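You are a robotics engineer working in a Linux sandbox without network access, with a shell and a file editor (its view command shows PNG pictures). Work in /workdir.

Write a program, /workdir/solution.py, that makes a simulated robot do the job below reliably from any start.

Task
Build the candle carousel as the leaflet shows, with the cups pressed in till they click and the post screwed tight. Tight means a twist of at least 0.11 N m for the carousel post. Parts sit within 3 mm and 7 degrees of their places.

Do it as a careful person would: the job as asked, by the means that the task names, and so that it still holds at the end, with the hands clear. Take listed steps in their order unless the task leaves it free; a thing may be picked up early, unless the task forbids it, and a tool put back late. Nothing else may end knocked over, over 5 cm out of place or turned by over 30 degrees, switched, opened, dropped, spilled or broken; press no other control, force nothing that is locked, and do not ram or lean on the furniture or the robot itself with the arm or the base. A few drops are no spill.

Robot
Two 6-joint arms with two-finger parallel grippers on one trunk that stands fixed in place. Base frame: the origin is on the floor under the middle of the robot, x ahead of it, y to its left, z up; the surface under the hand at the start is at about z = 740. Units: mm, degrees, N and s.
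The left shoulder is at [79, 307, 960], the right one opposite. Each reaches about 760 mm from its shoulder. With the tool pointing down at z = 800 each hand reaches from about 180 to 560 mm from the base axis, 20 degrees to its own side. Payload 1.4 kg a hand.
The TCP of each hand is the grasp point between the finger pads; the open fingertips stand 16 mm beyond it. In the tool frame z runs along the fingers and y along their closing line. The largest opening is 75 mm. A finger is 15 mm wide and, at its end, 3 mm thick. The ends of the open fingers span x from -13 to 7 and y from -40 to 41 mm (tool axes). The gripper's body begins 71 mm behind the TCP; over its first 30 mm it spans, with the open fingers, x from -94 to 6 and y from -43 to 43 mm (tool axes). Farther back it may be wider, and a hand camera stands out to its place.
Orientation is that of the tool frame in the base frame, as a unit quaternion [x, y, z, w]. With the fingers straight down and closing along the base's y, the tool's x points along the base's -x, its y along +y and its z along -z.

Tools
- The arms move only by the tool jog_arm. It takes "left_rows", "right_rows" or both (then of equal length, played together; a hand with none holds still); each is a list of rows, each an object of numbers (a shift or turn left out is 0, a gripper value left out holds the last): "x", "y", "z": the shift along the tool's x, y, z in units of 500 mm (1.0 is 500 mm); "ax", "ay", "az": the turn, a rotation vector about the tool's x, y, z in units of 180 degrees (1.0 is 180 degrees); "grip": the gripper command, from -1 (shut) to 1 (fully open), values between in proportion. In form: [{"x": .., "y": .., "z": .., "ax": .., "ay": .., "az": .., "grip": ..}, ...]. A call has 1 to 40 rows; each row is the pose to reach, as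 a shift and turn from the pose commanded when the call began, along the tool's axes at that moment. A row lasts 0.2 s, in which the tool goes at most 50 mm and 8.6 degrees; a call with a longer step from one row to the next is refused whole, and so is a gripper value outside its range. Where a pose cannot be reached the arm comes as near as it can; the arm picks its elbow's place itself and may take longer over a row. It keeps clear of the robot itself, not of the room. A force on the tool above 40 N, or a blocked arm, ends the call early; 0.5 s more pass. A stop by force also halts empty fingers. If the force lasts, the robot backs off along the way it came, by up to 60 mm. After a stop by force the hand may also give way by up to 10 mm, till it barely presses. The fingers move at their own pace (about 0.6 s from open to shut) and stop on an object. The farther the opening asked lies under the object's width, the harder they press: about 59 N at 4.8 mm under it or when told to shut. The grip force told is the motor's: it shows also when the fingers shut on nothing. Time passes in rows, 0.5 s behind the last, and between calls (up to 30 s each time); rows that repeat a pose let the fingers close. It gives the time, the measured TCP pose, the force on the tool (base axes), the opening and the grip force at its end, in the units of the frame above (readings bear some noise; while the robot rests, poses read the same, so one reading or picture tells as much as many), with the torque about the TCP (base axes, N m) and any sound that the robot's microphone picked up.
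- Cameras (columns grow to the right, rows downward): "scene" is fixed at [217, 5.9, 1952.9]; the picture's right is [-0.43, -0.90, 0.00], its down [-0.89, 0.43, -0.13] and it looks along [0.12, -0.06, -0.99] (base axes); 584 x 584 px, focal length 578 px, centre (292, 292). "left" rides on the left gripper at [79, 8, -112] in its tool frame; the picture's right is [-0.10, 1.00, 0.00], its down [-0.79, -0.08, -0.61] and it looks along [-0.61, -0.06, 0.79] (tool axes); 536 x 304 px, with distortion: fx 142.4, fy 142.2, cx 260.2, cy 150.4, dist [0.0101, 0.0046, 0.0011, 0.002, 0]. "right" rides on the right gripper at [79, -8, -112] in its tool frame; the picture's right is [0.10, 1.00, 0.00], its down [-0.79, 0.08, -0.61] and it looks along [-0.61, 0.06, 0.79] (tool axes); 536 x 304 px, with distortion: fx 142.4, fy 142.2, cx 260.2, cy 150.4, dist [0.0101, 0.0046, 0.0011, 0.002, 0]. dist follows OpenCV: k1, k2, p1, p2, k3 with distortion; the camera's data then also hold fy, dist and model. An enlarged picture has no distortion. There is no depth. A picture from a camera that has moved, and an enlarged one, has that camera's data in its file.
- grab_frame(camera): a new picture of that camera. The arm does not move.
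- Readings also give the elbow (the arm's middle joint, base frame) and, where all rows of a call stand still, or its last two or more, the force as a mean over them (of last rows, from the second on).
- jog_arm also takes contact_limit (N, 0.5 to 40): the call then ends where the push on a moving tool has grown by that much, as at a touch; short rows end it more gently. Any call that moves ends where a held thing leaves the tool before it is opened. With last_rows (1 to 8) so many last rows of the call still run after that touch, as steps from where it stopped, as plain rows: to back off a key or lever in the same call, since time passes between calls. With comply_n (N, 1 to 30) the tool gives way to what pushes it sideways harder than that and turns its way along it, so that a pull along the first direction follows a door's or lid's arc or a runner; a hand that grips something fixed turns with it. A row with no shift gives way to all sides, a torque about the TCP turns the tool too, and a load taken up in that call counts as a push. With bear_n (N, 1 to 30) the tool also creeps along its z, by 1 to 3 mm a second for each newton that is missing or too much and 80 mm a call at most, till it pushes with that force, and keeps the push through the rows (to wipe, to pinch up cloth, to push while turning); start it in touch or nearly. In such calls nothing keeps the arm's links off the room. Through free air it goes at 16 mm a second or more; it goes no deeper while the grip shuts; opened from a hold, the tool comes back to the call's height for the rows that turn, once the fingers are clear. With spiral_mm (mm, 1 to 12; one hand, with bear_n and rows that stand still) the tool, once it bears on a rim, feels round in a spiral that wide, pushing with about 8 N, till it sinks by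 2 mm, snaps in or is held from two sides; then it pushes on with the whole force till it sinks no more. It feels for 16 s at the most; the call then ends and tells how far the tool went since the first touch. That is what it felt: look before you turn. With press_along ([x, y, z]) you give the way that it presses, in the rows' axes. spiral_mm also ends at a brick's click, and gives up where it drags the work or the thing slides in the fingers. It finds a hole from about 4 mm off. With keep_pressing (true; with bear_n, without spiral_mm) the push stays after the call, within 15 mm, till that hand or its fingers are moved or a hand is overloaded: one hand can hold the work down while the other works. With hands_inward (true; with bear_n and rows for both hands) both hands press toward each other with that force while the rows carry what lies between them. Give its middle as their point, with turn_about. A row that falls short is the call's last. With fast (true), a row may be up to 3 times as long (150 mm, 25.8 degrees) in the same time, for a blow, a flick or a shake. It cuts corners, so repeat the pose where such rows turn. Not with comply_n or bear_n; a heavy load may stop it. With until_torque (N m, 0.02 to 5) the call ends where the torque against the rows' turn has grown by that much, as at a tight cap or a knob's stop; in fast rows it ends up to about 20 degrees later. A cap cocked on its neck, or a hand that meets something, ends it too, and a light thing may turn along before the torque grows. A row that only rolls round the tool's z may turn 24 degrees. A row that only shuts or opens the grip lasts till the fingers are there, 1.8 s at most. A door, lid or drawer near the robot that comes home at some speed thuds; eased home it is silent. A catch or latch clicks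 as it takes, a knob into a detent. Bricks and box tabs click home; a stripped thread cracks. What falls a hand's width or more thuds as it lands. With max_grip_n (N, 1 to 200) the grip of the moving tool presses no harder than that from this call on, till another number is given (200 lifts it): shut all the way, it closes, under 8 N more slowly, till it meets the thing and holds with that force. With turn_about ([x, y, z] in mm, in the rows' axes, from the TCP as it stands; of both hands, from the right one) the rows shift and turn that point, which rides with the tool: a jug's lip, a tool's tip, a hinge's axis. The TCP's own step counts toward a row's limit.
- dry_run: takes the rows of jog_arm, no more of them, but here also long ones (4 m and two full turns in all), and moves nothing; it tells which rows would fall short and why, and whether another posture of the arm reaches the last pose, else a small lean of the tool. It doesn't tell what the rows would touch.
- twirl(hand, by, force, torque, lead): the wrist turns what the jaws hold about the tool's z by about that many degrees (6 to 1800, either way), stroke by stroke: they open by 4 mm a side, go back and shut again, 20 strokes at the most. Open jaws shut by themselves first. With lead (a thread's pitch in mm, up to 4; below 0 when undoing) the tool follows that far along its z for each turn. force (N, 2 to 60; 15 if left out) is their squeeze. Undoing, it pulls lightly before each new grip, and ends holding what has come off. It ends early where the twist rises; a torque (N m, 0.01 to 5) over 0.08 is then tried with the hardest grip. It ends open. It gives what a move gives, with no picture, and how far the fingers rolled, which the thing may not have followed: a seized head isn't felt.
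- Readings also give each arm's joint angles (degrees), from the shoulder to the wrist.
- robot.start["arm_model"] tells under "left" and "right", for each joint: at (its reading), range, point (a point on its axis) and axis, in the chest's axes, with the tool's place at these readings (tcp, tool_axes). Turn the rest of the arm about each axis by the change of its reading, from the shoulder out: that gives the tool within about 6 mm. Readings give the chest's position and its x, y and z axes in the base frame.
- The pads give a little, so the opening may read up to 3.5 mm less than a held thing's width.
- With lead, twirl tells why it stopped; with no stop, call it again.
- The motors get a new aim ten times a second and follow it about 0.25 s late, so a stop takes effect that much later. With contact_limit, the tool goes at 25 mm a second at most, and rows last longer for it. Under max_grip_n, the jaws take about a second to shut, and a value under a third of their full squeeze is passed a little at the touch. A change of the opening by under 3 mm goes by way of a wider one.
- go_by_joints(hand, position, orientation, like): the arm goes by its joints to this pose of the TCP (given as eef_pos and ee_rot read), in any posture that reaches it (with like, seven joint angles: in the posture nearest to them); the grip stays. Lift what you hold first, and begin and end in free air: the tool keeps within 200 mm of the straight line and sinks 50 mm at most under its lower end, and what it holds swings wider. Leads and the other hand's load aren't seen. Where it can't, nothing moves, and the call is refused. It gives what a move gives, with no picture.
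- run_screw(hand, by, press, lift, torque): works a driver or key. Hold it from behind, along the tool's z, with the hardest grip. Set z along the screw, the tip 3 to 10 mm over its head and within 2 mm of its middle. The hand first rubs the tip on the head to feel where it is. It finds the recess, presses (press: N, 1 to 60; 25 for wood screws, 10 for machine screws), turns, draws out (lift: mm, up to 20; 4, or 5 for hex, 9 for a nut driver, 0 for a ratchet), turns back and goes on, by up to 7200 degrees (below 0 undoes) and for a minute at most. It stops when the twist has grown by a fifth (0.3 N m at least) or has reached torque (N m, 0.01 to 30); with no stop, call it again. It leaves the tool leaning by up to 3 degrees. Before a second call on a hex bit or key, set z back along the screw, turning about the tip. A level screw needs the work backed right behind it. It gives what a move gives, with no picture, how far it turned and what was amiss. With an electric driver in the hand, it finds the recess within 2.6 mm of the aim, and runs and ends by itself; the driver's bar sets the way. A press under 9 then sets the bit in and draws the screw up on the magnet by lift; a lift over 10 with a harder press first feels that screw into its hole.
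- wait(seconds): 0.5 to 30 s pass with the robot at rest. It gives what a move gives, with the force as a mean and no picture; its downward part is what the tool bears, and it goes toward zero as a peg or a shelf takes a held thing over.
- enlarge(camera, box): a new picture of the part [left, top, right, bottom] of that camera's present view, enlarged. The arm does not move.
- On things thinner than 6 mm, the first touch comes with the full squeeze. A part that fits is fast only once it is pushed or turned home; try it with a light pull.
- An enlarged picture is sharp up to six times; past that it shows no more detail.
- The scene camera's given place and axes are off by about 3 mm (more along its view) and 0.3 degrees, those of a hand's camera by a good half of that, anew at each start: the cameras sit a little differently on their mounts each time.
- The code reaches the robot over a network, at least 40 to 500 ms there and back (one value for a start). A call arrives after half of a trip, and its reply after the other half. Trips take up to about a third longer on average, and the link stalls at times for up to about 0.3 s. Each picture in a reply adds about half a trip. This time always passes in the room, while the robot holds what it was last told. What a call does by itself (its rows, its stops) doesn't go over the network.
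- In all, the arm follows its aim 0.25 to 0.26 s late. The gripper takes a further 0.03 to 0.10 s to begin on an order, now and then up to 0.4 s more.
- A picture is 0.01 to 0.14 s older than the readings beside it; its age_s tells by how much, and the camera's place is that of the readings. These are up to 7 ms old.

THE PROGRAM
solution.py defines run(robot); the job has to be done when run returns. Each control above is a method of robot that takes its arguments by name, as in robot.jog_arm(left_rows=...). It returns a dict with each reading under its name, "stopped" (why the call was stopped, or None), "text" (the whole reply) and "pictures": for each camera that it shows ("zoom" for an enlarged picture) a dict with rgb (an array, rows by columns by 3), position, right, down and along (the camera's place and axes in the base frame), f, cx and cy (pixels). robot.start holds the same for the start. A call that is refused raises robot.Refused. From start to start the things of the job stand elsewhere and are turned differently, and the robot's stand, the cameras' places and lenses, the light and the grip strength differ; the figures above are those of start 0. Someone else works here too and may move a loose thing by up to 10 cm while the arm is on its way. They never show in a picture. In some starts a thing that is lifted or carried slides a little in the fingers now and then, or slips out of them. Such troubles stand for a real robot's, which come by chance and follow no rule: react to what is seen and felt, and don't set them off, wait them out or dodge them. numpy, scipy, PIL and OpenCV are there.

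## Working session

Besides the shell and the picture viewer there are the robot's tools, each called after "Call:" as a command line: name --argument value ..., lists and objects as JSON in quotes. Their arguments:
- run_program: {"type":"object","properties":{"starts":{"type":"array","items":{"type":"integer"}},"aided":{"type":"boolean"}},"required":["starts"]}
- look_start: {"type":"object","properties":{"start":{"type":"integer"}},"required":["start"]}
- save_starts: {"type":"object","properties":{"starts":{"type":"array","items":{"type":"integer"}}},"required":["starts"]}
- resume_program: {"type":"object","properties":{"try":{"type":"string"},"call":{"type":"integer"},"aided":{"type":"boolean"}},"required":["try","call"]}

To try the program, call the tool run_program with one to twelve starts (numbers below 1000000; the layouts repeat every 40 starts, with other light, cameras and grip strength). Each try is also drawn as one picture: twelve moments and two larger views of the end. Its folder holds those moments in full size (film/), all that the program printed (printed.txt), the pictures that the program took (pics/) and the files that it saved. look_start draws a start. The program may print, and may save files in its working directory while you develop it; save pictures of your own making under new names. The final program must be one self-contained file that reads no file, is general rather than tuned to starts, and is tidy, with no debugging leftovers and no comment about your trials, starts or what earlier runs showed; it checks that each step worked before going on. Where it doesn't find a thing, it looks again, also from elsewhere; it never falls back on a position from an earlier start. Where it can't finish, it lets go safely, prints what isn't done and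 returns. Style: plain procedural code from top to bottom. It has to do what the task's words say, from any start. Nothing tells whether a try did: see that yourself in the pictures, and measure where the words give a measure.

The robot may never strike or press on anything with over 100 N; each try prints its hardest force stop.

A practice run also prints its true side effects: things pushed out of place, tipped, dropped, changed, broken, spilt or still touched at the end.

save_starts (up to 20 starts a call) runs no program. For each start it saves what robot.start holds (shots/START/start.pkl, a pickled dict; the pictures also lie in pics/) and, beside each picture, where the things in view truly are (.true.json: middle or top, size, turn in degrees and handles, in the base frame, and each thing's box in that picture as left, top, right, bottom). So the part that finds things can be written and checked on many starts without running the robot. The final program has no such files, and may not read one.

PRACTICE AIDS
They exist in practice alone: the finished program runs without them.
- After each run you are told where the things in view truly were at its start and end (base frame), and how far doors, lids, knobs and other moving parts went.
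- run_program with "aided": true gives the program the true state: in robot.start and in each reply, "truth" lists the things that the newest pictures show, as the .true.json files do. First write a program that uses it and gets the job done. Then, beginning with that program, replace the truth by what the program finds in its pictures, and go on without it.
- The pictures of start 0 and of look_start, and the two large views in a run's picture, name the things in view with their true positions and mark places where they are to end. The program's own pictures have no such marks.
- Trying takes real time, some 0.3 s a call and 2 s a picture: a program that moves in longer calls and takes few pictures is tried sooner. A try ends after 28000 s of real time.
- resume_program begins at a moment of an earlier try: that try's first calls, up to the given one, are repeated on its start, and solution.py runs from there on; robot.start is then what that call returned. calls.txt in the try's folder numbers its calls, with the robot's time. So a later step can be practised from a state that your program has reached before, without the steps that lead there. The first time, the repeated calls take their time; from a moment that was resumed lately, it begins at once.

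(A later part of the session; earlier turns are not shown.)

```bash
cd /workdir && cat src/4_arm.py src/5_survey.py
```

```text
# ---------------------------------------------------------------- moving an arm

FRICTION = np.array([0.13, 0.25, 0.2, 0.2, 0.17, 0.2])      # how far each joint stays behind its command
STIFFNESS = np.array([80.0, 80, 80, 11, 10, 10])            # N m per radian
ARM_FLEX = 0.2                                              # mm per N that the readings do not show
FULL_OPENING = 75.0


def call(control, **arguments):
    state["reading"] = getattr(state["robot"], control)(**arguments)
    state["clicks"] += any(sound in state["reading"]["text"].partition("heard:")[2] for sound in ("snap", "click"))
    return state["reading"]


def joints_of(hand):
    return np.delete(state["reading"][hand + "_joint angles"], 2) + state[hand]["offsets"]


def tool_of(hand):
    return tool_at(hand, joints_of(hand))


def opening_of(hand):
    return state["reading"][hand + "_grip_width"]


def row_of(pose):
    step = as_step(pose)
    return dict(zip(("x", "y", "z", "ax", "ay", "az"), map(float, np.r_[step[:3] / 500, step[3:] / 180])))


def subdivide(hand, path, millimetres, degrees):
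    """Cut a path of joint angles into steps in which the tool goes no farther than this."""
    fine = [np.asarray(path[0])]
    for start, end in zip(path, path[1:]):
        tools = tool_at(hand, np.linspace(start, end, 9))
        steps = inv(tools[:-1]) @ tools[1:]
        angles = Rotation.from_matrix(steps[:, :3, :3]).magnitude()
        count = 8 * max(norm(steps[:, :3, 3], axis=1).max() / millimetres, np.degrees(angles.max()) / degrees)
        fine += list(np.linspace(start, end, int(count) + 2)[1:])
    return np.array(fine)


def give(hand, joints, force):
    """How far the soft joints must be sent beyond a posture, to press straight down with the fingertips."""
    nudged = tool_at(hand, joints[..., None, :] + np.vstack([np.zeros(6), np.eye(6) * 0.01]))
    heights = put(nudged, [(0, 0, 10)])[..., 0, 2] / 1000
    return np.degrees(force * (heights[..., :1] - heights[..., 1:]) / np.radians(0.01) / STIFFNESS)


def aim_of(hand):
    """The posture that the next move starts from: in free air the measured one, in touch the one last aimed at."""
    return joints_of(hand) if state[hand]["force"] is None else state[hand]["aim"]


def follow(hand, path, pace=35.0, force=None, **options):
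    """Drive through these joint angles, making up for the joints' friction; in touch, press down with a force."""
    arm = state[hand]
    path = subdivide(hand, [aim_of(hand), *path], pace, min(6.5, pace))
    pushes = give(hand, path, force or 0.0)
    ramp = int(np.ceil(abs((force or 0.0) - (arm["force"] or 0.0)) / 2))
    pushes = np.vstack([np.linspace(arm["push"], pushes[0], ramp + 1), pushes[1:]])
    path = np.vstack([np.tile(path[0], (ramp, 1)), path])
    for first in range(0, len(path) - 1, 36):
        origin = inv(tool_at(hand, path[first] - arm["offsets"] + arm["slack"] + arm["push"]))
        rows = []
        for k in range(first + 1, min(first + 37, len(path))):
            slack = np.clip(arm["slack"] + 3 * (path[k] - path[k - 1]), -FRICTION, FRICTION)
            rows.append(row_of(origin @ tool_at(hand, path[k] - arm["offsets"] + slack + pushes[k])))
            arm.update(aim=path[k], slack=slack, push=pushes[k], force=force)
        if call("jog_arm", **{hand + "_rows": rows + rows[-1:]}, **options)["stopped"]:
            arm.update(slack=np.zeros(6), push=np.zeros(6), force=None)
            return state["reading"]["stopped"]
    return None


def line_to(hand, goal):
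    """The joint angles along a straight move of the tool."""
    start = tool_at(hand, aim_of(hand))
    step = as_step(inv(start) @ goal)
    count = int(max(norm(step[:3]) / 8, norm(step[3:]) / 4)) + 1
    return joints_for(hand, np.array([start @ from_step(step * (k + 1) / count) for k in range(count)]))


def reachable(hand, joints):
    if not np.all(joint_room(hand, joints) > 0):
        raise Trouble(f"the work is out of the {hand} arm's reach")
    return joints


def drive(hand, path, pace, force=None):
    stopped = follow(hand, path, pace, force)
    if stopped:
        raise Trouble(f"the {hand} arm was stopped: {stopped}")


def move(hand, goal, pace=12.0, force=None):
    drive(hand, reachable(hand, line_to(hand, goal)), pace, force)


def settle(hand, goal, within, blocked=6.0):
    """Move straight, then correct by the readings; if the hand stays far behind, something is in its way."""
    for _ in range(3):
        move(hand, goal)
        miss = norm((tool_of(hand) - goal)[:3, 3] * [1, 1, 0.6])
        if miss > blocked:
            state[hand]["force"] = 0.0
            relax(hand)
            raise Trouble(f"something is in the way of the {hand} hand")
        if miss < within:
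            return


def relax(hand):
    """Take the push off the hand, leaving it where it has got to."""
    if state[hand]["force"] is not None:
        follow(hand, [joints_of(hand)], 12.0)


def set_fingers(hand, opening, squeeze=200):
    grip = float(np.clip(2 * opening / FULL_OPENING - 1, -1, 1))
    call("jog_arm", **{hand + "_rows": [dict(grip=grip)]}, max_grip_n=squeeze)
    return opening_of(hand)


# ---------------------------------------------------------------- keeping clear

SHELF = make_model([(slab((-80, 165), (-430, 430), (812, 877)), "dark"),
                    (lathe((45, 877), (45, 1500), count=12), "dark")]
                   + [(lathe((58, 877), (58, 1015), count=12) + [60, y, 0], "dark") for y in (-300, 300)], step=30)
FOREARM_BALLS = np.array([(0, 0, 0, 48)] + [(x, 0, ELBOW_OFFSET, 42) for x in (20, 70, 120, 170, 210)], float)
WRIST_BALLS = np.array([(0, -22, 0, 44), (0, 22, 0, 44), (25, 0, 55, 46), (WRIST, 0, 55, 40), (WRIST, 0, 0, 40)]
                       + [(WRIST + x, y, 80, 22) for x, y, _ in ring(19, count=6)], float)
BODY_BALLS = np.array([(x, y, -80, 16) for x in (-72, -44, -16) for y in (-33, -11, 11, 33)]
                      + [(x, y, z, 7.5) for x in (-88, -1) for y in np.linspace(-39, 39, 8) for z in (-64, -78)]
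                      + [(-78, y, -100, 16) for y in (-10, 10)] + [(-44, 0, z, 33) for z in (-110, -138)], float)


def finger_balls(opening):
    """Balls (x, y, z, radius) that fill the fingers, in the tool frame."""
    balls = []
    for z in (14.8, 12.5, 10, 7, 4, 0, -4, -9, -15, -22, -30, -40, -50, -60):
        back = np.interp(z, (-57, -45, -12, 14, 16), (-90, -64, -30, -8, -6))
        inner, outer = np.interp(z, (-60, -12, 14), (2.3, 0.7, 0.25)), np.interp(z, (-60, -12, 15), (27, 7.4, 2.7))
        radius = (outer - inner) / 2
        for x in np.linspace(back + radius, 6.3 - radius, 2 + int((6.3 - back - 2 * radius) / max(4, 1.7 * radius))):
            balls += [(x, side * (opening / 2 + inner + radius), z, radius) for side in (-1, 1)]
    return np.array(balls)


def hand_balls(hand, opening):
    """The whole hand, thickened the more the farther from the fingertips."""
    camera = state[hand]["mount"][:3, 3]
    stalk = [(x, camera[1], -122, 6) for x in range(-5, 70, 12)] + [(*camera + [7, 0, -10], 18)]
    balls = np.vstack([finger_balls(opening), BODY_BALLS, stalk])
    balls[:, 3] += np.interp(norm(balls[:, :3] - [0, 0, 14], axis=1), (0, 60, 160), (0, 1.8, 10))
    return balls


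def part_balls(kind, in_hand):
    points = MODELS[kind]["point"]
    points = put(in_hand, points[np.unique(np.round(points / 5), axis=0, return_index=True)[1]])
    return np.c_[points, np.ones(len(points))]


def centres_of(frames, balls):
    """Where the balls' centres lie with each of the frames; the array runs over frames, axes and balls."""
    return (frames[..., :3, :].reshape(-1, 4) @ np.c_[balls[:, :3], np.ones(len(balls))].T).reshape(-1, 3, len(balls))


def arm_balls(hand, joints, carried):
    """Centres and radii of the balls that fill forearm, wrist and what the wrist carries."""
    _, fore, wrist, tool = links(hand, joints)
    groups = (fore, FOREARM_BALLS), (wrist, WRIST_BALLS), (tool, carried)
    return np.concatenate([centres_of(*group) for group in groups], 2), np.concatenate([balls[:, 3] for _, balls in groups])


def model_gaps(centres, radii, obstacles, far=25.0):
    """For each set of balls, its gap to the nearest of the obstacles (model, pose), as far as this matters."""
    gaps = np.full(len(centres), float(far))
    lows, highs = centres - (radii + far), centres + (radii + far)
    set_low, set_high, ball_low, ball_high = lows.min(2), highs.max(2), lows.min(0).T, highs.max(0).T
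    for model, pose in obstacles:
        for (corners, _), planes in zip(model["solids"], model["planes"]):
            corners = put(pose, corners)
            low, high = corners.min(0), corners.max(0)
            balls = np.flatnonzero(np.all((ball_high > low) & (ball_low < high), 1))
            if len(balls):
                sets = np.flatnonzero(np.all((set_high > low) & (set_low < high), 1))
                near = abs(centres[sets][:, :, balls] - (low + high)[:, None] / 2) - (high - low)[:, None] / 2
                row, ball = np.nonzero(near.max(1) < radii[balls] + far)
                row, ball, planes = sets[row], balls[ball], planes @ inv(pose)
                np.minimum.at(gaps, row, np.max(planes[:, :3] @ centres[row, :, ball].T + planes[:, 3:], 0) - radii[ball])
    return gaps


def placed(some_things):
    return [(MODELS[thing["kind"]], thing["pose"]) for thing in some_things]


def other_hand(hand):
    return HANDS[1 - HANDS.index(hand)]


def parked(hand):
    return joints_for(hand, shift(300, 390 * SIDE[hand], 1060) @ pointing(20 * SIDE[hand], 20))


def gaps_at(hand, joints, carried, around, other_joints=None, far=25.0):
    """For each posture, the arm's gap to things, wall and robot, and its height over the table."""
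    centres, radii = arm_balls(hand, joints, carried)
    heights = np.min(centres[:, Z] - radii, 1) - state["floor"]
    gaps = model_gaps(centres, radii, placed(around) + [(SHELF, np.eye(4))], far)
    gaps = np.minimum(gaps, state["wall"] - np.max(centres[:, Y] + radii, 1))
    centres, radii = centres[:, :, radii > 14], radii[radii > 14]
    other = other_hand(hand)
    other_joints = parked(other) if other_joints is None else other_joints
    other_centres, other_radii = arm_balls(other, other_joints, hand_balls(other, FULL_OPENING))
    low, high = (centres - radii).min(2), (centres + radii).max(2)
    for centre, radius in zip(other_centres[0].T[other_radii > 14], other_radii[other_radii > 14] + 30):
        sets = np.flatnonzero(np.maximum(low - centre, centre - high).max(1) < radius + far)
        gaps[sets] = np.minimum(gaps[sets], np.min(norm(centres[sets] - centre[:, None], axis=1) - radii, 1) - radius)
    upper = links(hand, joints)[0]
    own = centres[:, :, len(FOREARM_BALLS):] - upper[:, :3, 3:]
    own -= upper[:, :3, 2:3] * np.clip(np.sum(own * upper[:, :3, 2:3], 1, keepdims=True), 0, UPPER_ARM)
    gaps = np.minimum(gaps, np.min(norm(own, axis=1) - radii[len(FOREARM_BALLS):], 1) - 45)
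    return np.c_[gaps, heights]


def carried_by(hand):
    arm = state[hand]
    load = [part_balls(rider["kind"], arm["in hand"] @ inv(arm["load"]["pose"]) @ rider["pose"])
            for rider in (with_riders(arm["load"]) if arm["load"] else [])]
    return np.vstack([hand_balls(hand, opening_of(hand))] + load)


def joint_room(hand, joints):
    """How many degrees a posture is from the nearest joint limit or the stretched elbow."""
    told = joints - state[hand]["offsets"]
    room = np.minimum(told - JOINT_LOW, JOINT_HIGH - told).min(-1)
    return np.nan_to_num(np.minimum(room, 0.55 * (told[..., 2] - 27)), nan=-1.0)


def route(hand, goal):
    """A path of joint angles through free air to the goal posture; where none has wide gaps, narrower ones will do."""
    start, carried, around = joints_of(hand), carried_by(hand), apart_from(state[hand]["load"])
    ends, other_joints = np.array([start, goal]), joints_of(other_hand(hand))
    end_tools, end_gaps = tool_at(hand, ends), gaps_at(hand, ends, carried, around, other_joints)

    def clear(joints, caution=1.0):
        """Close to an end that is tight itself, less is asked for."""
        away = np.maximum(norm(tool_at(hand, joints)[:, None, :3, 3] - end_tools[:, :3, 3], axis=2) - 12, 0)
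        wanted = np.min(end_gaps - 1.5 / caution + caution * away[..., None] * [0.12, 0.4], 1)
        wanted = np.minimum(wanted, caution * np.array([16, 60]))
        return np.all(gaps_at(hand, joints, carried, around, other_joints, 17) >= wanted, 1)

    if clear(subdivide(hand, ends, 8, 3)).all():
        return [goal]
    sideways = shift(*np.vstack([np.zeros(3), ring(50, count=6)]).T)[:, None, None]
    rises = sideways @ shift(z=np.array([10.0, 30, 60, 110, 170, 240]))[:, None] @ end_tools
    backs = end_tools @ shift(z=-np.array([30.0, 70, 130]))[:, None]
    nodes = np.vstack([joints_for(hand, rises[0]).reshape(-1, 6), joints_for(hand, backs).reshape(-1, 6)])
    for count, scatter, caution in ((40, 10, 1), (120, 18, 1), (150, 14, 0.6), (300, 25, 0.35)):
        between = start + dice.uniform(-0.1, 1.1, (count, 1)) * (goal - start)
        nodes = np.vstack([nodes, between + dice.normal([0, -scatter, -scatter / 2, 0, 0, 0], scatter, (count, 6))])
        nodes = np.vstack([nodes, joints_for(hand, rises[1:]).reshape(-1, 6)]) if count == 120 else nodes
        points = nodes[joint_room(hand, nodes) > 2]
        points = np.vstack([ends, points[clear(points, caution)] if len(points) else points])
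        lengths = norm((points[:, None] - points) * [1, 1, 0.8, 0.5, 0.5, 0.4], axis=2) + 5
        lengths += lengths ** 2 / (200 * caution ** 2) * (count > 40)
        checked = set()
        while len(checked) < 2 * count:
            before = dijkstra(lengths, indices=0, return_predecessors=True)[1]
            if before[1] < 0:
                break
            chain = [1]
            while chain[0] != 0:
                chain.insert(0, before[chain[0]])
            for edge in zip(chain, chain[1:]):
                if edge not in checked:
                    checked.add(edge)
                    if not clear(subdivide(hand, points[list(edge)], 8, 3), caution).all():
                        lengths[edge] = lengths[edge[::-1]] = np.inf
                        break
            else:
                log('route', count, len(chain)) if count > 40 else 0  # DEV
                return list(points[chain[1:]])
    raise Trouble(f"no free way for the {hand} arm")


def travel(hand, goal):
    """Take the arm through free air to the goal posture."""
    drive(hand, route(hand, reachable(hand, goal)), 35.0 if state[hand]["load"] is None else 25.0)


def park(hand):
    if norm(joints_of(hand) - parked(hand)) > 12:
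        travel(hand, parked(hand))


# ---------------------------------------------------------------- finding the things

def resting(height, pitch=0.0, roll=0.0):
    return shift(z=TABLE + height) @ turn(Y, pitch) @ turn(X, roll)


ALL_ROUND = np.arange(0.0, 360, 12)
# How each kind can lie on the table, the likeliest way first, and the turns that look different.
RESTING = {
    "base": [(resting(BASE_HEIGHT), np.arange(0.0, 90, 7.5))],
    "full rack": [(resting(0), np.arange(0.0, 360, 6))],
    "candle rack": [(resting(0), np.arange(0.0, 360, 6))],
    "vane rack": [(resting(0), np.arange(0.0, 180, 4))],
    "hub": [(resting(17), np.arange(0.0, 60, 7.5)), (resting(26.4, 143), ALL_ROUND[::2]), (resting(27, 180), [0])],
    "cup": [(resting(12), [0]), (resting(16, 180), [0]), (resting(13.3, 45.5), ALL_ROUND[::2]),
            (resting(16.1, 116), ALL_ROUND[::2])],
    "candle": [(resting(6.5, 90), ALL_ROUND), (resting(0), [0])],
    "post": [(resting(10, 90), np.arange(0.0, 360, 6)), (resting(0), [0])],
    "vane": [(resting(*way), ALL_ROUND) for way in ((6.2, -4.2, -76.9), (7, -8.3, 90), (18.5, 6.7, 144.5), (26, 0, 0),
                                                    (11.5, 11, 10), (12, -20, -35), (22, 15, -70), (7, -8.3, -90))],
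}
# The colour that gives each kind away, its height, its least area, how far it may lie from the middle,
# and how well the model must fit for a find.
CLUES = {"base": ("brown", 20, 7000, 45, 0.5), "hub": ("brown", 20, 1500, 25, 0.55), "cup": ("brass", 15, 150, 18, 0.55),
         "candle": ("red", 8, 150, 25, 0.68), "post": ("wood", 10, 1000, 50, 0.68), "vane": ("steel", 15, 130, 32, 0.7),
         **dict.fromkeys(("full rack", "candle rack", "vane rack"), ("wood", 25, 2500, 90, 0.55))}
GOOD_FIT = 0.5      # enough where a thing is expected


def corners_of(thing):
    return put(thing["pose"], MODELS[thing["kind"]]["corners"])


def resting_ways(kind, place, around):
    """How a thing of this kind may lie at a place: only vanes and what has fallen lie in more than one way."""
    if kind not in state["fallen"] and kind != "vane":
        return RESTING[kind][:1]
    levels = [0.0] + [height for support, height in (("base", BASE_HEIGHT), ("vane rack", 26), ("candle rack", 28))
                      if kind in state["fallen"] and model_gaps(place[None, :, None], np.zeros(1), placed(
                          [thing for thing in around if thing["kind"] == support]))[0] < 20]
    return [(shift(z=level) @ rest, yaws) for level in levels for rest, yaws in RESTING[kind]]


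def recognise(kind, picture, place, around, reach=None, ways=None):
    """The pose and quality of the best fitting thing of this kind near a place."""
    model, best = MODELS[kind], (None, 0.0)
    for rank, (rest, yaws) in enumerate(ways or resting_ways(kind, place, around)):
        turns = turn(Z, np.array(yaws, float))
        middles = put(turns @ rest, [model["middle"]])[:, 0]
        poses = shift(*(on_level(picture, project(picture, [place])[0], middles[0, 2]) - middles).T) @ turns @ rest
        loose = (3, 1.5, 1.5) if tilt_of(rest) < 1 and kind != "base" else (8, 6, 6)
        spread, search = (15, 15, *loose, 15), 2.5 + model["radius"] / 12
        for guess in match(model, poses, picture, reach or CLUES[kind][3], around)[:2]:
            pose, quality = fit(model, guess, picture, spread, search, around)
            if kind in ("base", "hub") and tilt_of(pose) < 15 and 0.3 < quality < 0.85:
                pose, quality = max((fit(model, turned, picture, spread, search / 2, around) for turned in pose @ turns),
                                    key=lambda result: result[1])
            if quality - 0.05 * (rank > 0) > best[1]:
                best = pose, quality - 0.05 * (rank > 0)
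        if best[1] > 0.85:
            break
    return best


def collect(kind, count, pictures):
    """Add things of one kind that the pictures show, the best seen first, till there are this many."""
    colour, height, area, _, sure = CLUES[kind]
    clues = [(pixels, place, picture) for picture in pictures for pixels, place in patches(picture, colour, height, area)]
    found = []
    for _, place, picture in sorted(clues, key=lambda clue: -clue[0])[:40]:
        if all(norm(place - seen) > 22 or merit < 0.55 for merit, _, seen in found):
            pose, quality = recognise(kind, picture, place, things)
            if quality > sure:
                found.append((quality - 0.25 * pixel_size(picture, place), pose, place))
    model = MODELS[kind]
    for _, pose, _ in sorted(found, key=lambda entry: -entry[0]):
        middle = put(pose, [model["middle"]])[0]
        apart = all(norm(middle - middle_of(thing)) > 25 for thing in all_of(kind))
        if apart and len(all_of(kind)) < count:
            add_thing(kind, pose)
    return len(all_of(kind)) == count


def viewpoint(hand, point, distance, unlike=()):
    """The cost and posture for seeing a point from steeply above, and otherwise than from the given postures."""
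    bearing = np.degrees(np.arctan2(*(point - arm_root(hand)[:3, 3])[1::-1]))
    swing, tilt, off_axis, farther = grid(np.arange(-90, 91, 22.5), np.arange(-40, 69, 6), (10, 17, 24),
                                          (1, 1.1, 1.25, 1.45, 1.7, 2.2, 3))
    tools = pointing(bearing + swing, tilt)
    sight = (tools @ turn(Y, -off_axis))[:, :3, 2]
    tools[:, :3, 3] = point - sight * (distance * farther)[:, None] - put(tools, [state[hand]["mount"][:3, 3]])[:, 0]
    joints = joints_for(hand, tools)
    cost = np.degrees(np.arccos(-sight[:, 2])) + 50 * (farther - 1) + 0.15 * abs(swing) + 0.2 * off_axis
    for posture in unlike:
        cost += 80 * np.exp(-(norm(joints - posture, axis=1) / 70) ** 2)
    usable = np.flatnonzero(joint_room(hand, joints) > 4)
    for some in np.array_split(usable[np.argsort(cost[usable])], 1 + len(usable) // 100) if len(usable) else ():
        gaps = gaps_at(hand, joints[some], carried_by(hand), apart_from(state[hand]["load"]))
        for k in some[np.all(gaps > [20, 60 if state["floor"] == TABLE else 0], 1)]:
            return cost[k], joints[k]
    return np.inf, np.full(6, np.nan)


def go_to(hand, joints):
    park(other_hand(hand))
    travel(hand, joints)
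    return joints


def look_at(hand, point, distance, unlike=()):
    return go_to(hand, viewpoint(hand, point, distance, unlike)[1])


def table_pictures(round_number):
    """Pictures that cover the table; each round looks from other places."""
    pictures = []
    for hand in HANDS:
        for x in (230, 400, 570):
            spot = np.array([x, 280 * SIDE[hand], TABLE]) + (dice.uniform(-70, 70, 3) * [1, 1.5, 0] if round_number else 0)
            seen = state.setdefault(("seen from", hand, x), [])
            seen.append(look_at(hand, spot, 340, seen[-2:]))
            pictures += [snap(hand, spot + slab((-110, 160), ys, [0])) for ys in ((-400, 30), (-30, 400))]
    return pictures


def map_table(pictures):
    """Find the table's edges, the wall beside it and the leaflet on it, from where the table's colour shows."""
    xs, ys = np.arange(60.0, 1040, 4), np.arange(-900.0, 800, 4)
    cells = np.column_stack(grid(xs, ys, [TABLE]))
    blue = np.zeros((len(xs), len(ys)), np.float32)
    for picture in pictures:
        pixels = project(picture, cells).reshape(len(xs), len(ys), 2).astype(np.float32)
        blue = np.maximum(blue, cv2.remap(picture["shares"]["table"] * (1 - picture["hidden"]), pixels, None,
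                                          cv2.INTER_LINEAR))
    across, along = ys[(blue > 0.6).sum(0) > 35], xs[(blue > 0.6).sum(1) > 50]
    state["table"] = np.array([[min(along.min(), 170), across.min()], [along.max() + 100, across.max()]])
    state["table seen"] = np.array([[along.min(), across.min()], [along.max(), across.max()]])
    state["wall"] = across.max() + 100
    foot = np.ones((21, 121), np.float32)
    foot[10:, 8:-8] = -1
    best = []
    for yaw in np.arange(-12.0, 13, 2):
        canvas = cv2.warpAffine(np.pad(foot, ((15, 15), (0, 0))), cv2.getRotationMatrix2D((60, 25), yaw, 1), (121, 51))
        _, score, _, (column, row) = cv2.minMaxLoc(cv2.matchTemplate(blue - 0.5, canvas, cv2.TM_CCORR)[100:])
        best.append((score, xs[100 + row + 25] - 6, ys[column + 60], yaw))
    _, x, y, yaw = max(best)
    add_thing("leaflet", shift(x, y, TABLE) @ turn(Z, yaw))


def find_all(wanted, pictures):
    """Collect the wanted numbers of things; while some are missing, look again from elsewhere."""
    for round_number in range(1, 5):
        if all([len(all_of(kind)) == count or collect(kind, count, pictures) for kind, count in wanted.items()]):
            return True
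        if round_number < 4:
            pictures += table_pictures(round_number)
            pictures += [snap("scene", slab((x, x + 330), (y, y + 330), [TABLE])) for x in (150, 450)
                         for y in (-690, -380, -70, 240)] if round_number == 2 else []
    return False


# ---------------------------------------------------------------- calibration

def set_up(robot):
    state.clear()
    things.clear()
    state.update(robot=robot, reading=robot.start, wall=560.0, sightings=[], fallen=set(),
                 clicks=0, table=np.array([[90.0, -850], [1000, 700]]))
    state.update({"carried for": [], "hub turns": 0, "part": None, "last trouble": "not all parts were found"})
    for hand in HANDS:
        arm = state[hand] = dict(offsets=np.zeros(6), root=np.zeros(3), slack=np.zeros(6), push=np.zeros(6), force=None,
                                 load=None, top=None)
        arm["mount"] = arm["told mount"] = inv(tool_of(hand)) @ camera_pose(robot.start["pictures"][hand])


def calibrate_camera(hand):
    """Find where the camera really sits on the hand, from how it sees the fingertips."""
    picture = snap(hand, put(tool_of(hand), slab((-30, 6), (-48, 48), (-20, 16))))
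    picture["fingers"] = []
    model = make_model(finger_solids(opening_of(hand))[:2], step=0.8)
    guesses = picture["tool"] @ shift(*grid((-2.5, 2.5), (-2.5, 2.5), [0]))
    pose, quality = max((fit(model, guess, picture, (3, 3, 3, 0.02, 0.02, 0.02), 4, prior=picture["tool"])
                         for guess in guesses), key=lambda result: result[1])
    if quality > 0.4:
        state[hand]["mount"] = inv(pose) @ picture["eye"]
    return quality > 0.4


def solve_offsets(base):
    """Choose the offsets of the arms' joints and roots so that all sightings agree on a base that lies level.

    Someone may have moved the base between two sightings; that is assumed if it explains them far better.
    """
    hands, joints, seen = map(np.array, zip(*state["sightings"]))

    def sighted(values):
        tools = np.empty_like(seen)
        for hand, own in zip(HANDS, values[:18].reshape(2, 9)):
            tools[hands == hand] = shift(*own[6:] - state[hand]["root"]) @ tool_at(hand, joints[hands == hand] + own[:6])
        return tools @ seen

    def bases(values):
        x, y, yaw = values[18:].reshape(2, 3).T
        return shift(x, y, TABLE + BASE_HEIGHT) @ turn(Z, yaw)

    def errors(values, unmoved):
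        error = inv(bases(values))[(np.arange(len(seen)) >= unmoved).astype(int)] @ sighted(values)
        error = error @ turn(Z, -90 * np.round(yaw_of(error) / 90))
        steps = np.c_[error[:, :3, 3], Rotation.from_matrix(error[:, :3, :3]).as_rotvec(degrees=True)]
        return np.r_[3 * np.arcsinh(steps / [3, 3, 3, 1, 1, 1.3]).ravel(),
                     values[:18] / np.tile([1.5, 2, 2, 3, 3, 3, 6, 6, 5], 2)]

    start = np.ravel([np.r_[state[hand]["offsets"], state[hand]["root"]] for hand in HANDS])
    solutions = []
    for unmoved in range(len(seen)):
        ends = sighted(start)[[0, unmoved]]
        solution = least_squares(errors, np.r_[start, np.c_[ends[:, :2, 3], yaw_of(ends)].ravel()], args=(unmoved,),
                                 ftol=1e-4)
        solutions.append((solution.cost + 25 * (unmoved > 0), solution.x))
    values = min(solutions, key=lambda entry: entry[0])[1]
    log('costs', np.array([cost for cost, _ in solutions]).round())  # DEV
    for hand, own in zip(HANDS, values[:18].reshape(2, 9)):
        state[hand].update(offsets=own[:6], root=own[6:])
    base["pose"] = bases(values)[1]


def calibrate_arm(hand, base, distances):
    """Look at the base from several sides and distances, and correct the joints' readings by it."""
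    postures = [joints + state[hand]["offsets"] for side, joints, _ in state["sightings"] if side == hand]
    sighted, reach = 0, 20 if postures else 50
    for distance in distances * 2 + [340] * 2:
        postures.append(look_at(hand, base["pose"][:3, 3], max(distance, 3 * reach), postures))
        picture = snap(hand, corners_of(base), reach)
        pose, quality = recognise("base", picture, middle_of(base), others(base), reach + 25)
        reach = 15 if quality > 0.7 else 110
        if quality > 0.7:
            pose, quality = fit(MODELS["base"], pose, picture, (30, 30, 30, 10, 10, 10), 2, others(base))
            state["sightings"].append((hand, picture["joints"], inv(picture["tool"]) @ pose))
            solve_offsets(base)
            sighted += 1
        if sighted == len(distances):
            return
    if sighted < len(distances) / 2:
        raise Trouble(f"the {hand} camera does not see the base well enough")


def survey():
    """Calibrate both arms and find everything on the table."""
    things.clear()
    state["floor"] = TABLE + 232
    for hand in HANDS:
        follow(hand, [joints_of(hand) - [0, 10, 0, 0, 0, 0]])
    for hand in HANDS:
        park(hand)
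    for hand in HANDS:
        set_fingers(hand, FULL_OPENING)
        for x in (400, 300, 500):
            look_at(hand, np.array([x, 100 * SIDE[hand], TABLE]), 400)
            if calibrate_camera(hand):
                break
        else:
            raise Trouble(f"the {hand} camera does not see the fingers")
    if not find_all({"base": 1}, [snap("right", slab((280, 680), (-300, 200), [TABLE]))]):
        raise Trouble("the base was not found")
    base = all_of("base")[0]
    base["done"] = True
    for hand, distances in (("right", [340, 340, 400]), ("left", [340, 340, 400, 340]), ("right", [340])):
        calibrate_arm(hand, base, distances)
    state["floor"] = TABLE + 212
    pictures = table_pictures(0)
    map_table(pictures)
    find_all({"full rack": 1, "vane rack": 1, "hub": 1, "cup": 4, "vane": 6}, pictures)
    if not all_of("full rack"):
        raise Trouble("the rack with the candles was not found")
    rack = all_of("full rack")[0]
    rack["kind"] = "candle rack"
    for kind, seat in [("post", RACKED_POST)] + [("candle", seat) for seat in RACKED_CANDLES]:
        add_thing(kind, rack["pose"] @ seat, rack)
    state["floor"] = TABLE
    for hand in HANDS[::-1]:
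        calibrate_arm(hand, base, [220, 220, 260])
```

```bash
cd /workdir && cat src/6_plan.py
```

```text
# ---------------------------------------------------------------- choosing grasps

PAD = np.array([(-6, 0, 16), (4.7, 0, 16), (6.3, 0, 14), (6.3, 0, -12), (-29, 0, -12), (-8, 0, 14)])
FINGER_ROOM = 12.0      # how much wider than the part the fingers open
NUDGE = 45.0            # how far a part that cannot be taken is swept
REGRASP = 25.0          # the cost of putting a part down to take it another way


def pinches(kind, frame, width, floor, depth=9.5, leans=np.arange(-50, 111, 10)):
    """Grasps (tool pose, width) that close along a frame's y and lean from its -z, the fingertips above a floor."""
    tools = pointing(0, leans.astype(float)) @ shift(1, 0, -depth)
    tools = frame @ shift(z=np.maximum(0, floor - put(tools, PAD)[..., 2].min(1))) @ tools
    balls = np.vstack([finger_balls(width + 2), finger_balls(width + FINGER_ROOM), BODY_BALLS])
    gaps = model_gaps(centres_of(tools, balls), balls[:, 3], [(MODELS[kind], np.eye(4))])
    return [(tool, width) for tool in tools[gaps > 0.3]]


def rod_pinches(kind, heights, width):
    """From the top end, and across the rod so shallowly that it can be taken lying."""
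    grasps = pinches(kind, shift(z=heights[0]), width, -20)
    for height in heights:
        for pitch, leans in ((90, np.arange(0, 61, 15)), (-90, np.arange(-60, 1, 15))):
            grasps += pinches(kind, shift(z=height) @ turn(Y, pitch), width, 1.8 - width / 2, leans=leans)
    return grasps


def vane_pinches():
    """Across the block's ends at the two corners that the blade leaves free, across its sides, and from top to peg."""
    grasps = []
    for flip in turn(Z, np.array([0.0, 180])):
        for corner in (shift(0, -2.5, 15) @ turn(X, 35), shift(0, 2.5, 7) @ turn(X, 215)):
            grasps += pinches("vane", corner @ turn(Z, 90) @ flip, 16, -2.3, 11, np.arange(-35, 86, 7.5))
        grasps += pinches("vane", shift(-1, 0, 10) @ flip, 12, -7, leans=np.arange(-30, 61, 15))
        for rest, _ in RESTING["vane"][:2]:
            middle = put(rest, [(0, 0, 3)])[0]
            grasps += pinches("vane", inv(rest) @ shift(*middle[:2], TABLE + 5) @ flip, 31, -3.5, 12, np.arange(-10, 51, 15))
    return grasps


GRASPS = {
    "base": pinches("base", shift(z=8), 7.4, -5.5, leans=np.arange(-30, 51, 10)),
    "post": rod_pinches("post", (146, 90, 35), 20),
    "cup": pinches("cup", shift(z=8), 20.8, -6.5) + pinches("cup", shift(z=-10) @ turn(X, 180), 15.8, -3.5, 12),
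    "candle": rod_pinches("candle", [48], 12.5),
    "hub": pinches("hub", shift(z=15), 22, -12) + pinches("hub", shift(z=22), 22, -6.5, leans=np.arange(-20, 41, 10)),
    "vane": vane_pinches(),
}
# How high above its goal the hand waits and looks.
HOVER = {"base": 40, "post": 62, "cup": 35, "candle": 45, "hub": 55, "vane": 35}
# The parts in the leaflet's order: how many, what they go on, their seats there, how deep they go in,
# how hard they are pressed, and how near the seat they must then be.
PARTS = {
    "post": dict(count=1, support="base", seats=[shift(z=4.5)], depth=8, push=3, within=2.5),
    "cup": dict(count=4, support="base", seats=CUP_HOLES @ shift(z=6), depth=6, push=14, within=0),
    "candle": dict(count=4, support="cup", seats=[shift(z=2)], depth=14, push=4, within=5),
    "hub": dict(count=1, support="post", seats=[shift(z=181)], depth=30, push=5, within=5),
    "vane": dict(count=6, support="hub", seats=SOCKETS, depth=12, push=4, within=3),
}
# The ways in which parts are put on the table; a vane let go in the last two ways topples so that it is easy to take.
PUT_DOWN = {"post": [resting(0), resting(11.5, 90)], "cup": [resting(12), resting(16, 180)],
            "candle": [resting(0), resting(6.5, 90)], "hub": [resting(17)],
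            "vane": [rest for rest, _ in RESTING["vane"][:3]] + [resting(12, 0, -25), resting(12.3, 4, 28)]}


def lack(value, wanted):
    return np.maximum(wanted - value, 0)


def rate(hand, tools, width, hover, around):
    """The cost of coming straight down to each of these tool poses; it rises steeply near the limits of what can be done."""
    cost = np.full(len(tools), np.inf)
    balls = hand_balls(hand, width + FINGER_ROOM)
    height = np.min(tools[:, 2, :3] @ balls[:, :3].T - balls[:, 3], 1) + tools[:, 2, 3] - TABLE
    downward = np.flatnonzero((tools[:, 2, 2] < 0.05) & (height > -1.5))
    for some in np.array_split(downward, 1 + len(downward) // 1000):
        joints = joints_for(hand, shift(z=np.array([0, 0.45, 1]) * hover)[:, None] @ tools[some])
        room = joint_room(hand, joints).min(0)
        some, joints, room = some[room > 1], joints[:, room > 1], room[room > 1]
        if len(some):
            gap, height = gaps_at(hand, joints.reshape(-1, 6), balls, around, far=8).reshape(3, -1, 2).min(0).T
            sight = tools[some, :3, :3] @ (state[hand]["mount"][:3, 3] - [0, 0, 10])
            slant = np.degrees(np.arccos(sight[:, 2] / norm(sight, axis=1)))
            comfort = (lack(room, 14) ** 2 / 4 + 3 * lack(gap, 8) + lack(40, slant) ** 2 / 40
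                       + (180 - tilt_of(tools[some])) ** 2 / 150 + abs(joints[0, :, 4:] - [90, 0]).sum(1) / 30)
            risk = 20 * (lack(room, 5) + lack(gap, 0.8) + lack(height, -0.3))
            cost[some] = np.where(np.minimum(gap, height) > -1.5, comfort + risk, np.inf)
    return cost


def rate_grasps(hand, kind, grasps, poses, around):
    """For each pose of a part and each grasp, the least cost and its tool pose; round parts may be taken from any side."""
    frames, widths = map(np.array, zip(*grasps))
    spins = turn(Z, np.arange(0.0, 1 if kind == "vane" else 360, 15))
    tools = (np.array(poses)[:, None] @ spins)[:, None] @ frames[:, None]
    cost = np.empty(tools.shape[:3])
    for width in set(widths):
        alike = tools[:, widths == width]
        cost[:, widths == width] = rate(hand, alike.reshape(-1, 4, 4), width, HOVER[kind], around).reshape(alike.shape[:3])
    return cost.min(2), np.take_along_axis(tools, cost.argmin(2)[..., None, None, None], 2)[:, :, 0]


def done_of(kind):
    return [thing for thing in all_of(kind) if thing["done"]]


def free_seats(kind):
    """The supports and seat numbers that wait for a part of this kind; vanes go in clockwise, to leave room for the hand."""
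    def taken(support, number):
        return any(part["on"] is support and part["seat"] == number for part in done_of(kind))

    seats = [(support, number) for support in done_of(PARTS[kind]["support"]) for number in range(len(PARTS[kind]["seats"]))
             if not taken(support, number)]
    return [(hub, number) for hub, number in seats if kind == "vane" and taken(hub, (number + 1) % 6)] or seats


def seat_pose(kind, support, number):
    return support["pose"] @ PARTS[kind]["seats"][number]


def rate_seats(hand, part, grasps):
    kind = part["kind"]
    return rate_grasps(hand, kind, grasps, [seat_pose(kind, *seat) for seat in free_seats(kind)], others(part))


def rate_finishes(part):
    """For each hand and grasp, the least cost of seating the part, and the turn of the hub that this takes."""
    turns = np.arange(-180.0, 180, 15) if part["kind"] == "vane" and state["hub turns"] < 4 else np.zeros(1)
    support = all_of(PARTS[part["kind"]]["support"])[0]
    pose, costs = support["pose"], []
    for degrees in turns:
        relocate(support, pose @ turn(Z, degrees))
        costs.append([rate_seats(hand, part, GRASPS[part["kind"]])[0].min(0) for hand in HANDS])
    relocate(support, pose)
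    costs = np.array(costs) + np.where(turns == 0, 0, 8 + abs(turns) / 30)[:, None, None]
    return costs.min(0), turns[costs.argmin(0)]


def table_spots(thing, margin):
    """Places this far within the table's edges, and how much room each has all round once the thing is away."""
    spots = np.column_stack(grid(np.arange(220.0, 600, 20), np.arange(-500.0, 501, 20), [TABLE + 10]))
    low, high = state["table seen"]
    spots = spots[np.all((spots[:, :2] > low + margin) & (spots[:, :2] < high - margin), 1)]
    shelf = SHELF, shift(z=TABLE - SHELF["corners"][:, 2].min())
    return spots, model_gaps(spots[..., None], np.zeros(1), placed(apart_from(thing)) + [shelf], 150)


def stretch(hand, points, easy):
    """A rough cost of working at each of these points; up to the easy distance from the shoulder it is nothing."""
    distance = norm((points - arm_root(hand)[:3, 3])[..., :2], axis=-1)
    return (lack(easy, distance) ** 2 + lack(distance, 300) ** 2) / 400


def crowding(spots, point):
    """A rough cost of having the carousel and a loose part this close together."""
    return lack(norm((spots - point)[:, :2], axis=1), 190) ** 2 / 100


def part_gaps(part, poses):
    balls = part_balls(part["kind"], np.eye(4))
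    return model_gaps(centres_of(poses, balls), balls[:, 3], placed(others(part)))


def table_poses(part):
    """Poses for putting a part down at roomy spots handy for one arm or both; also each one's way of lying and gap."""
    kind, model = part["kind"], MODELS[part["kind"]]
    spots, room = table_spots(part, model["radius"] + 20)
    left, right = (stretch(hand, spots, 330) for hand in HANDS)
    common = (norm(spots - middle_of(part), axis=1) / 100 + crowding(spots, all_of("base")[0]["pose"][:3, 3])
              + 3 * lack(room, min(model["radius"], 60) + 30))
    chosen, poses, ways = [], [], []
    for cost in [left, right, left + right] * 2:
        chosen.append(spots[np.argmin(cost + common + 1000 * sum(norm(spots - spot, axis=1) < 100 for spot in chosen))])
    for way, rest in enumerate(PUT_DOWN[kind]):
        upright = kind != "vane" and abs(rest[2, 2]) > 0.99
        for pose in turn(Z, np.arange(0.0, 1 if upright else 360, 20 if kind == "vane" else 45)) @ rest:
            poses += [shift(*(spot - put(pose, [model["middle"]])[0])[:2]) @ pose for spot in chosen]
            ways += [way] * len(chosen)
    return np.array(poses), np.array(ways), part_gaps(part, np.array(poses))


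def rate_detours(part, finishes):
    """The cost of going on from each grasp by way of the table, the table poses, and the cost from each of these."""
    poses, ways, gaps = table_poses(part)
    reach, _ = rate_picks(part, poses)
    detours = finishes
    for _ in range(4):
        onward = (reach + np.minimum(finishes, detours)[:, None]).min((0, 2))
        if part["kind"] == "vane":
            onward[ways > 2] = np.tile(onward[ways == 0], 2) + 10
        onward[gaps < 8] = np.inf
        detours = REGRASP + (reach + onward[:, None]).min(1)
    return detours, poses[gaps >= 8], onward[gaps >= 8]


def grounded(part):
    """A part's pose, with the small error in height taken out if it lies on the table."""
    gap = corners_of(part)[:, 2].min() - TABLE
    return shift(z=-gap if gap < 4 else 0) @ part["pose"]


def rate_picks(part, poses):
    """For each hand, pose of the part and grasp, the cost of taking it, and the tool pose."""
    kind = part["kind"]
    return map(np.array, zip(*(rate_grasps(hand, kind, GRASPS[kind], poses, others(part)) for hand in HANDS)))


def plan_pick(part):
    """The hand, grasp and width to take a part with, and how far to turn the hub before that; None if it must be nudged."""
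    grasps, pose = GRASPS[part["kind"]], grounded(part)
    picks, tools = rate_picks(part, [pose])
    lying = not part["on"] and corners_of(part)[:, 2].min() < TABLE + 6
    if lying and picks.min() > 100 + 40 * part["moves"]:
        return None
    picks = picks[:, 0] + dice.uniform(0, 6 * part["failures"] + part["moves"] ** 2, picks[:, 0].shape)
    finishes, turns = rate_finishes(part)
    onward = finishes
    if np.min(picks + finishes) > picks.min() + REGRASP + 15:
        onward = np.minimum(finishes, rate_detours(part, finishes)[0])
    if not np.isfinite(picks + onward).any():
        raise Trouble(f"no way was found to take the {part['kind']} to its place")
    side, k = np.unravel_index(np.argmin(picks + onward), picks.shape)
    degrees = turns[side, k] if onward[side, k] == finishes[side, k] else 0
    log('plan', part["kind"], HANDS[side], k, 'pick %.0f onward %.0f finish %.0f best pick %.0f best finish %.0f' % (picks[side, k], onward[side, k], finishes[side, k], picks.min(), finishes.min()), 'turn', degrees, 'tilts', round(180 - tilt_of(tools[side, 0, k])), round(180 - tilt_of(grasps[k][0])))  # DEV
    return HANDS[side], inv(pose) @ tools[side, 0, k], grasps[k][1], degrees


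def plan_nudge(part):
    """Hand, first and last tool pose and likely outcome of sweeping one end of a part along the table with shut fingers."""
    middle, sizes, angle = cv2.minAreaRect(corners_of(part)[:, :2].astype(np.float32))
    half = abs(sizes[0] - sizes[1]) / 2 + 1
    end, way = grid((0, 180), np.arange(0.0, 360, 30))
    ends = shift(*middle, TABLE + 3) @ turn(Z, angle + 90 * (sizes[1] > sizes[0]) + end) @ shift(half)
    swing = np.degrees(np.arctan2(NUDGE * np.sin(np.radians(way)), 2 * half))
    outcomes = ends @ turn(Z, way) @ shift(NUDGE) @ turn(Z, swing - way) @ inv(ends) @ grounded(part)
    picks, _ = rate_picks(part, outcomes)
    remote = np.min([stretch(hand, outcomes[:, :3, 3], 330) for hand in HANDS], 0) + 3 * lack(outcomes[:, X, 3], 260)
    afterwards = np.minimum(picks.min((0, 2)), 200) + remote / 3 + 10 * lack(part_gaps(part, outcomes), 8)
    k, back, azimuth, lean = grid(np.arange(len(way)), np.arange(12, 70, 8), np.arange(-120, 121, 20), np.arange(-45, 46, 15))
    sweeps = (ends @ turn(Z, way))[k] @ shift(np.linspace(-back, NUDGE - 15, 3))
    tools = shift(*np.moveaxis(sweeps[..., :3, 3], -1, 0)) @ pointing(azimuth, lean) @ shift(z=-15)
    tools[..., Z, 3] += 0.1 * abs(lean)
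    stages = list(zip(tools, (things, others(part), others(part))))
    costs = np.array([np.mean([rate(hand, stage, -FINGER_ROOM, 35, around) for stage, around in stages], 0) for hand in HANDS])
    costs += back + (afterwards + dice.uniform(0, 10 * part["moves"], len(way)))[k]
    side, best = np.unravel_index(costs.argmin(), costs.shape)
    if not np.isfinite(costs[side, best]):
        raise Trouble(f"a {part['kind']} lies where it cannot be taken")
    log('nudge', part["kind"], middle_of(part), HANDS[side], 'cost %.0f' % costs[side, best], 'pick then %.0f' % picks.min((0, 2))[k[best]], end[k[best]], way[k[best]], back[best], lean[best])  # DEV
    return HANDS[side], tools[0, best], tools[-1, best], outcomes[k[best]]


def plan_put_down(hand, poses, onward):
    """The cost and pose of the best of the table poses for the part in the hand; it may be let go a little above."""
    arm = state[hand]
    lifts = np.array([0.0, 2, 4, 7, 11])
    costs, tools = rate_grasps(hand, arm["load"]["kind"], [(inv(arm["in hand"]), arm["width"])],
                               (shift(z=lifts)[:, None] @ poses).reshape(-1, 4, 4), others(arm["load"]))
    costs = costs[:, 0] + (np.minimum(onward, 1000) + lifts[:, None] ** 2).ravel()
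    return costs.min(), tools[costs.argmin(), 0] @ arm["in hand"]


def plan_delivery(hand):
    """Where to take the part in the hand: its pose there, and the seat, or None if it must go by way of the table."""
    arm = state[hand]
    part = arm["load"]
    costs, tools = rate_seats(hand, part, [(inv(arm["in hand"]), arm["width"])])
    costs = costs[:, 0] + dice.uniform(0, 6 * part["failures"], len(costs)) + 40 * arm["misses"]
    best = costs.argmin()
    log('seat costs', costs.round())  # DEV
    if costs[best] > 70:
        cost, pose = plan_put_down(hand, *rate_detours(part, rate_finishes(part)[0])[1:])
        log('table cost', cost.round(), pose[:3, 3], yaw_of(pose).round(), tilt_of(pose).round())  # DEV
        if cost + REGRASP + 15 < costs[best]:
            return pose, None
    if not np.isfinite(costs[best]):
        raise Trouble(f"no way was found to put the {part['kind']} anywhere")
    return tools[best, 0] @ arm["in hand"], free_seats(part["kind"])[best]


def plan_stroke(thing, degrees):
    """The hand and the row of grasps round a thing's axis that turn it by this much, or as far as is comfortable."""
    kind = thing["kind"]
    spins = turn(Z, np.arange(0.0, 360, 5) * np.sign(degrees))
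    options = [(hand, grasp, width) for hand in HANDS for grasp, width in GRASPS[kind] if tilt_of(grasp) > 125]
    costs = np.array([rate(hand, thing["pose"] @ spins @ grasp, width, HOVER[kind], others(thing))
                      for hand, grasp, width in options])
    choices = []
    for steps in range(min(3, round(abs(degrees) / 5)), round(abs(degrees) / 5) + 1):
        worst = np.max([np.roll(costs, -k, 1) for k in range(steps + 1)], 0)
        choices.append((worst.min() + 12 * abs(degrees) / 5 / steps, steps, *np.unravel_index(worst.argmin(), worst.shape)))
    cost, steps, option, first = min(choices)
    if not np.isfinite(cost):
        raise Trouble(f"the {kind} cannot be turned where it stands")
    hand, grasp, width = options[option]
    return hand, np.roll(spins, -first, 0)[:steps + 1] @ grasp, width


def plan_carry(base):
    """Hand, grasp, width, hover and goal for taking the carousel to where the arms work better; None if it stands well."""
    spots, room = table_spots(base, 110)
    spots = np.vstack([base["pose"][:3, 3], spots[room >= 110]])
    costs = []
    for kind in PARTS:
        costs += [np.min([stretch(hand, spots, 390) + stretch(hand, middle_of(part), 500) for hand in HANDS], 0)
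                  for part in all_of(kind) if not part["done"]]
    costs = np.mean(costs, 0) + norm((spots - spots[0])[:, :2], axis=1) / 100
    costs += sum(crowding(spots, middle_of(vane)) for vane in all_of("vane")) / 2
    kind = "post" if done_of("post") else "base"
    for k in np.argsort(costs)[:10]:
        if costs[k] < costs[0] - 5:
            goal = shift(*(spots[k] - spots[0])[:2]) @ base["pose"]
            around = others(*done_of("post"))
            rated = [rate_grasps(hand, kind, GRASPS[kind], [base["pose"]], around) for hand in HANDS]
            ends = [rate_grasps(hand, kind, GRASPS[kind], [goal], apart_from(base)) for hand in HANDS]
            total = np.array([start[0][0] + end[0][0] for start, end in zip(rated, ends)])
            if total.min() < 80:
                side, g = np.unravel_index(total.argmin(), total.shape)
                grasp = inv(base["pose"]) @ rated[side][1][0, g]
                return HANDS[side], grasp, GRASPS[kind][g][1], HOVER[kind], ends[side][1][0, g] @ inv(grasp)
    return None
```

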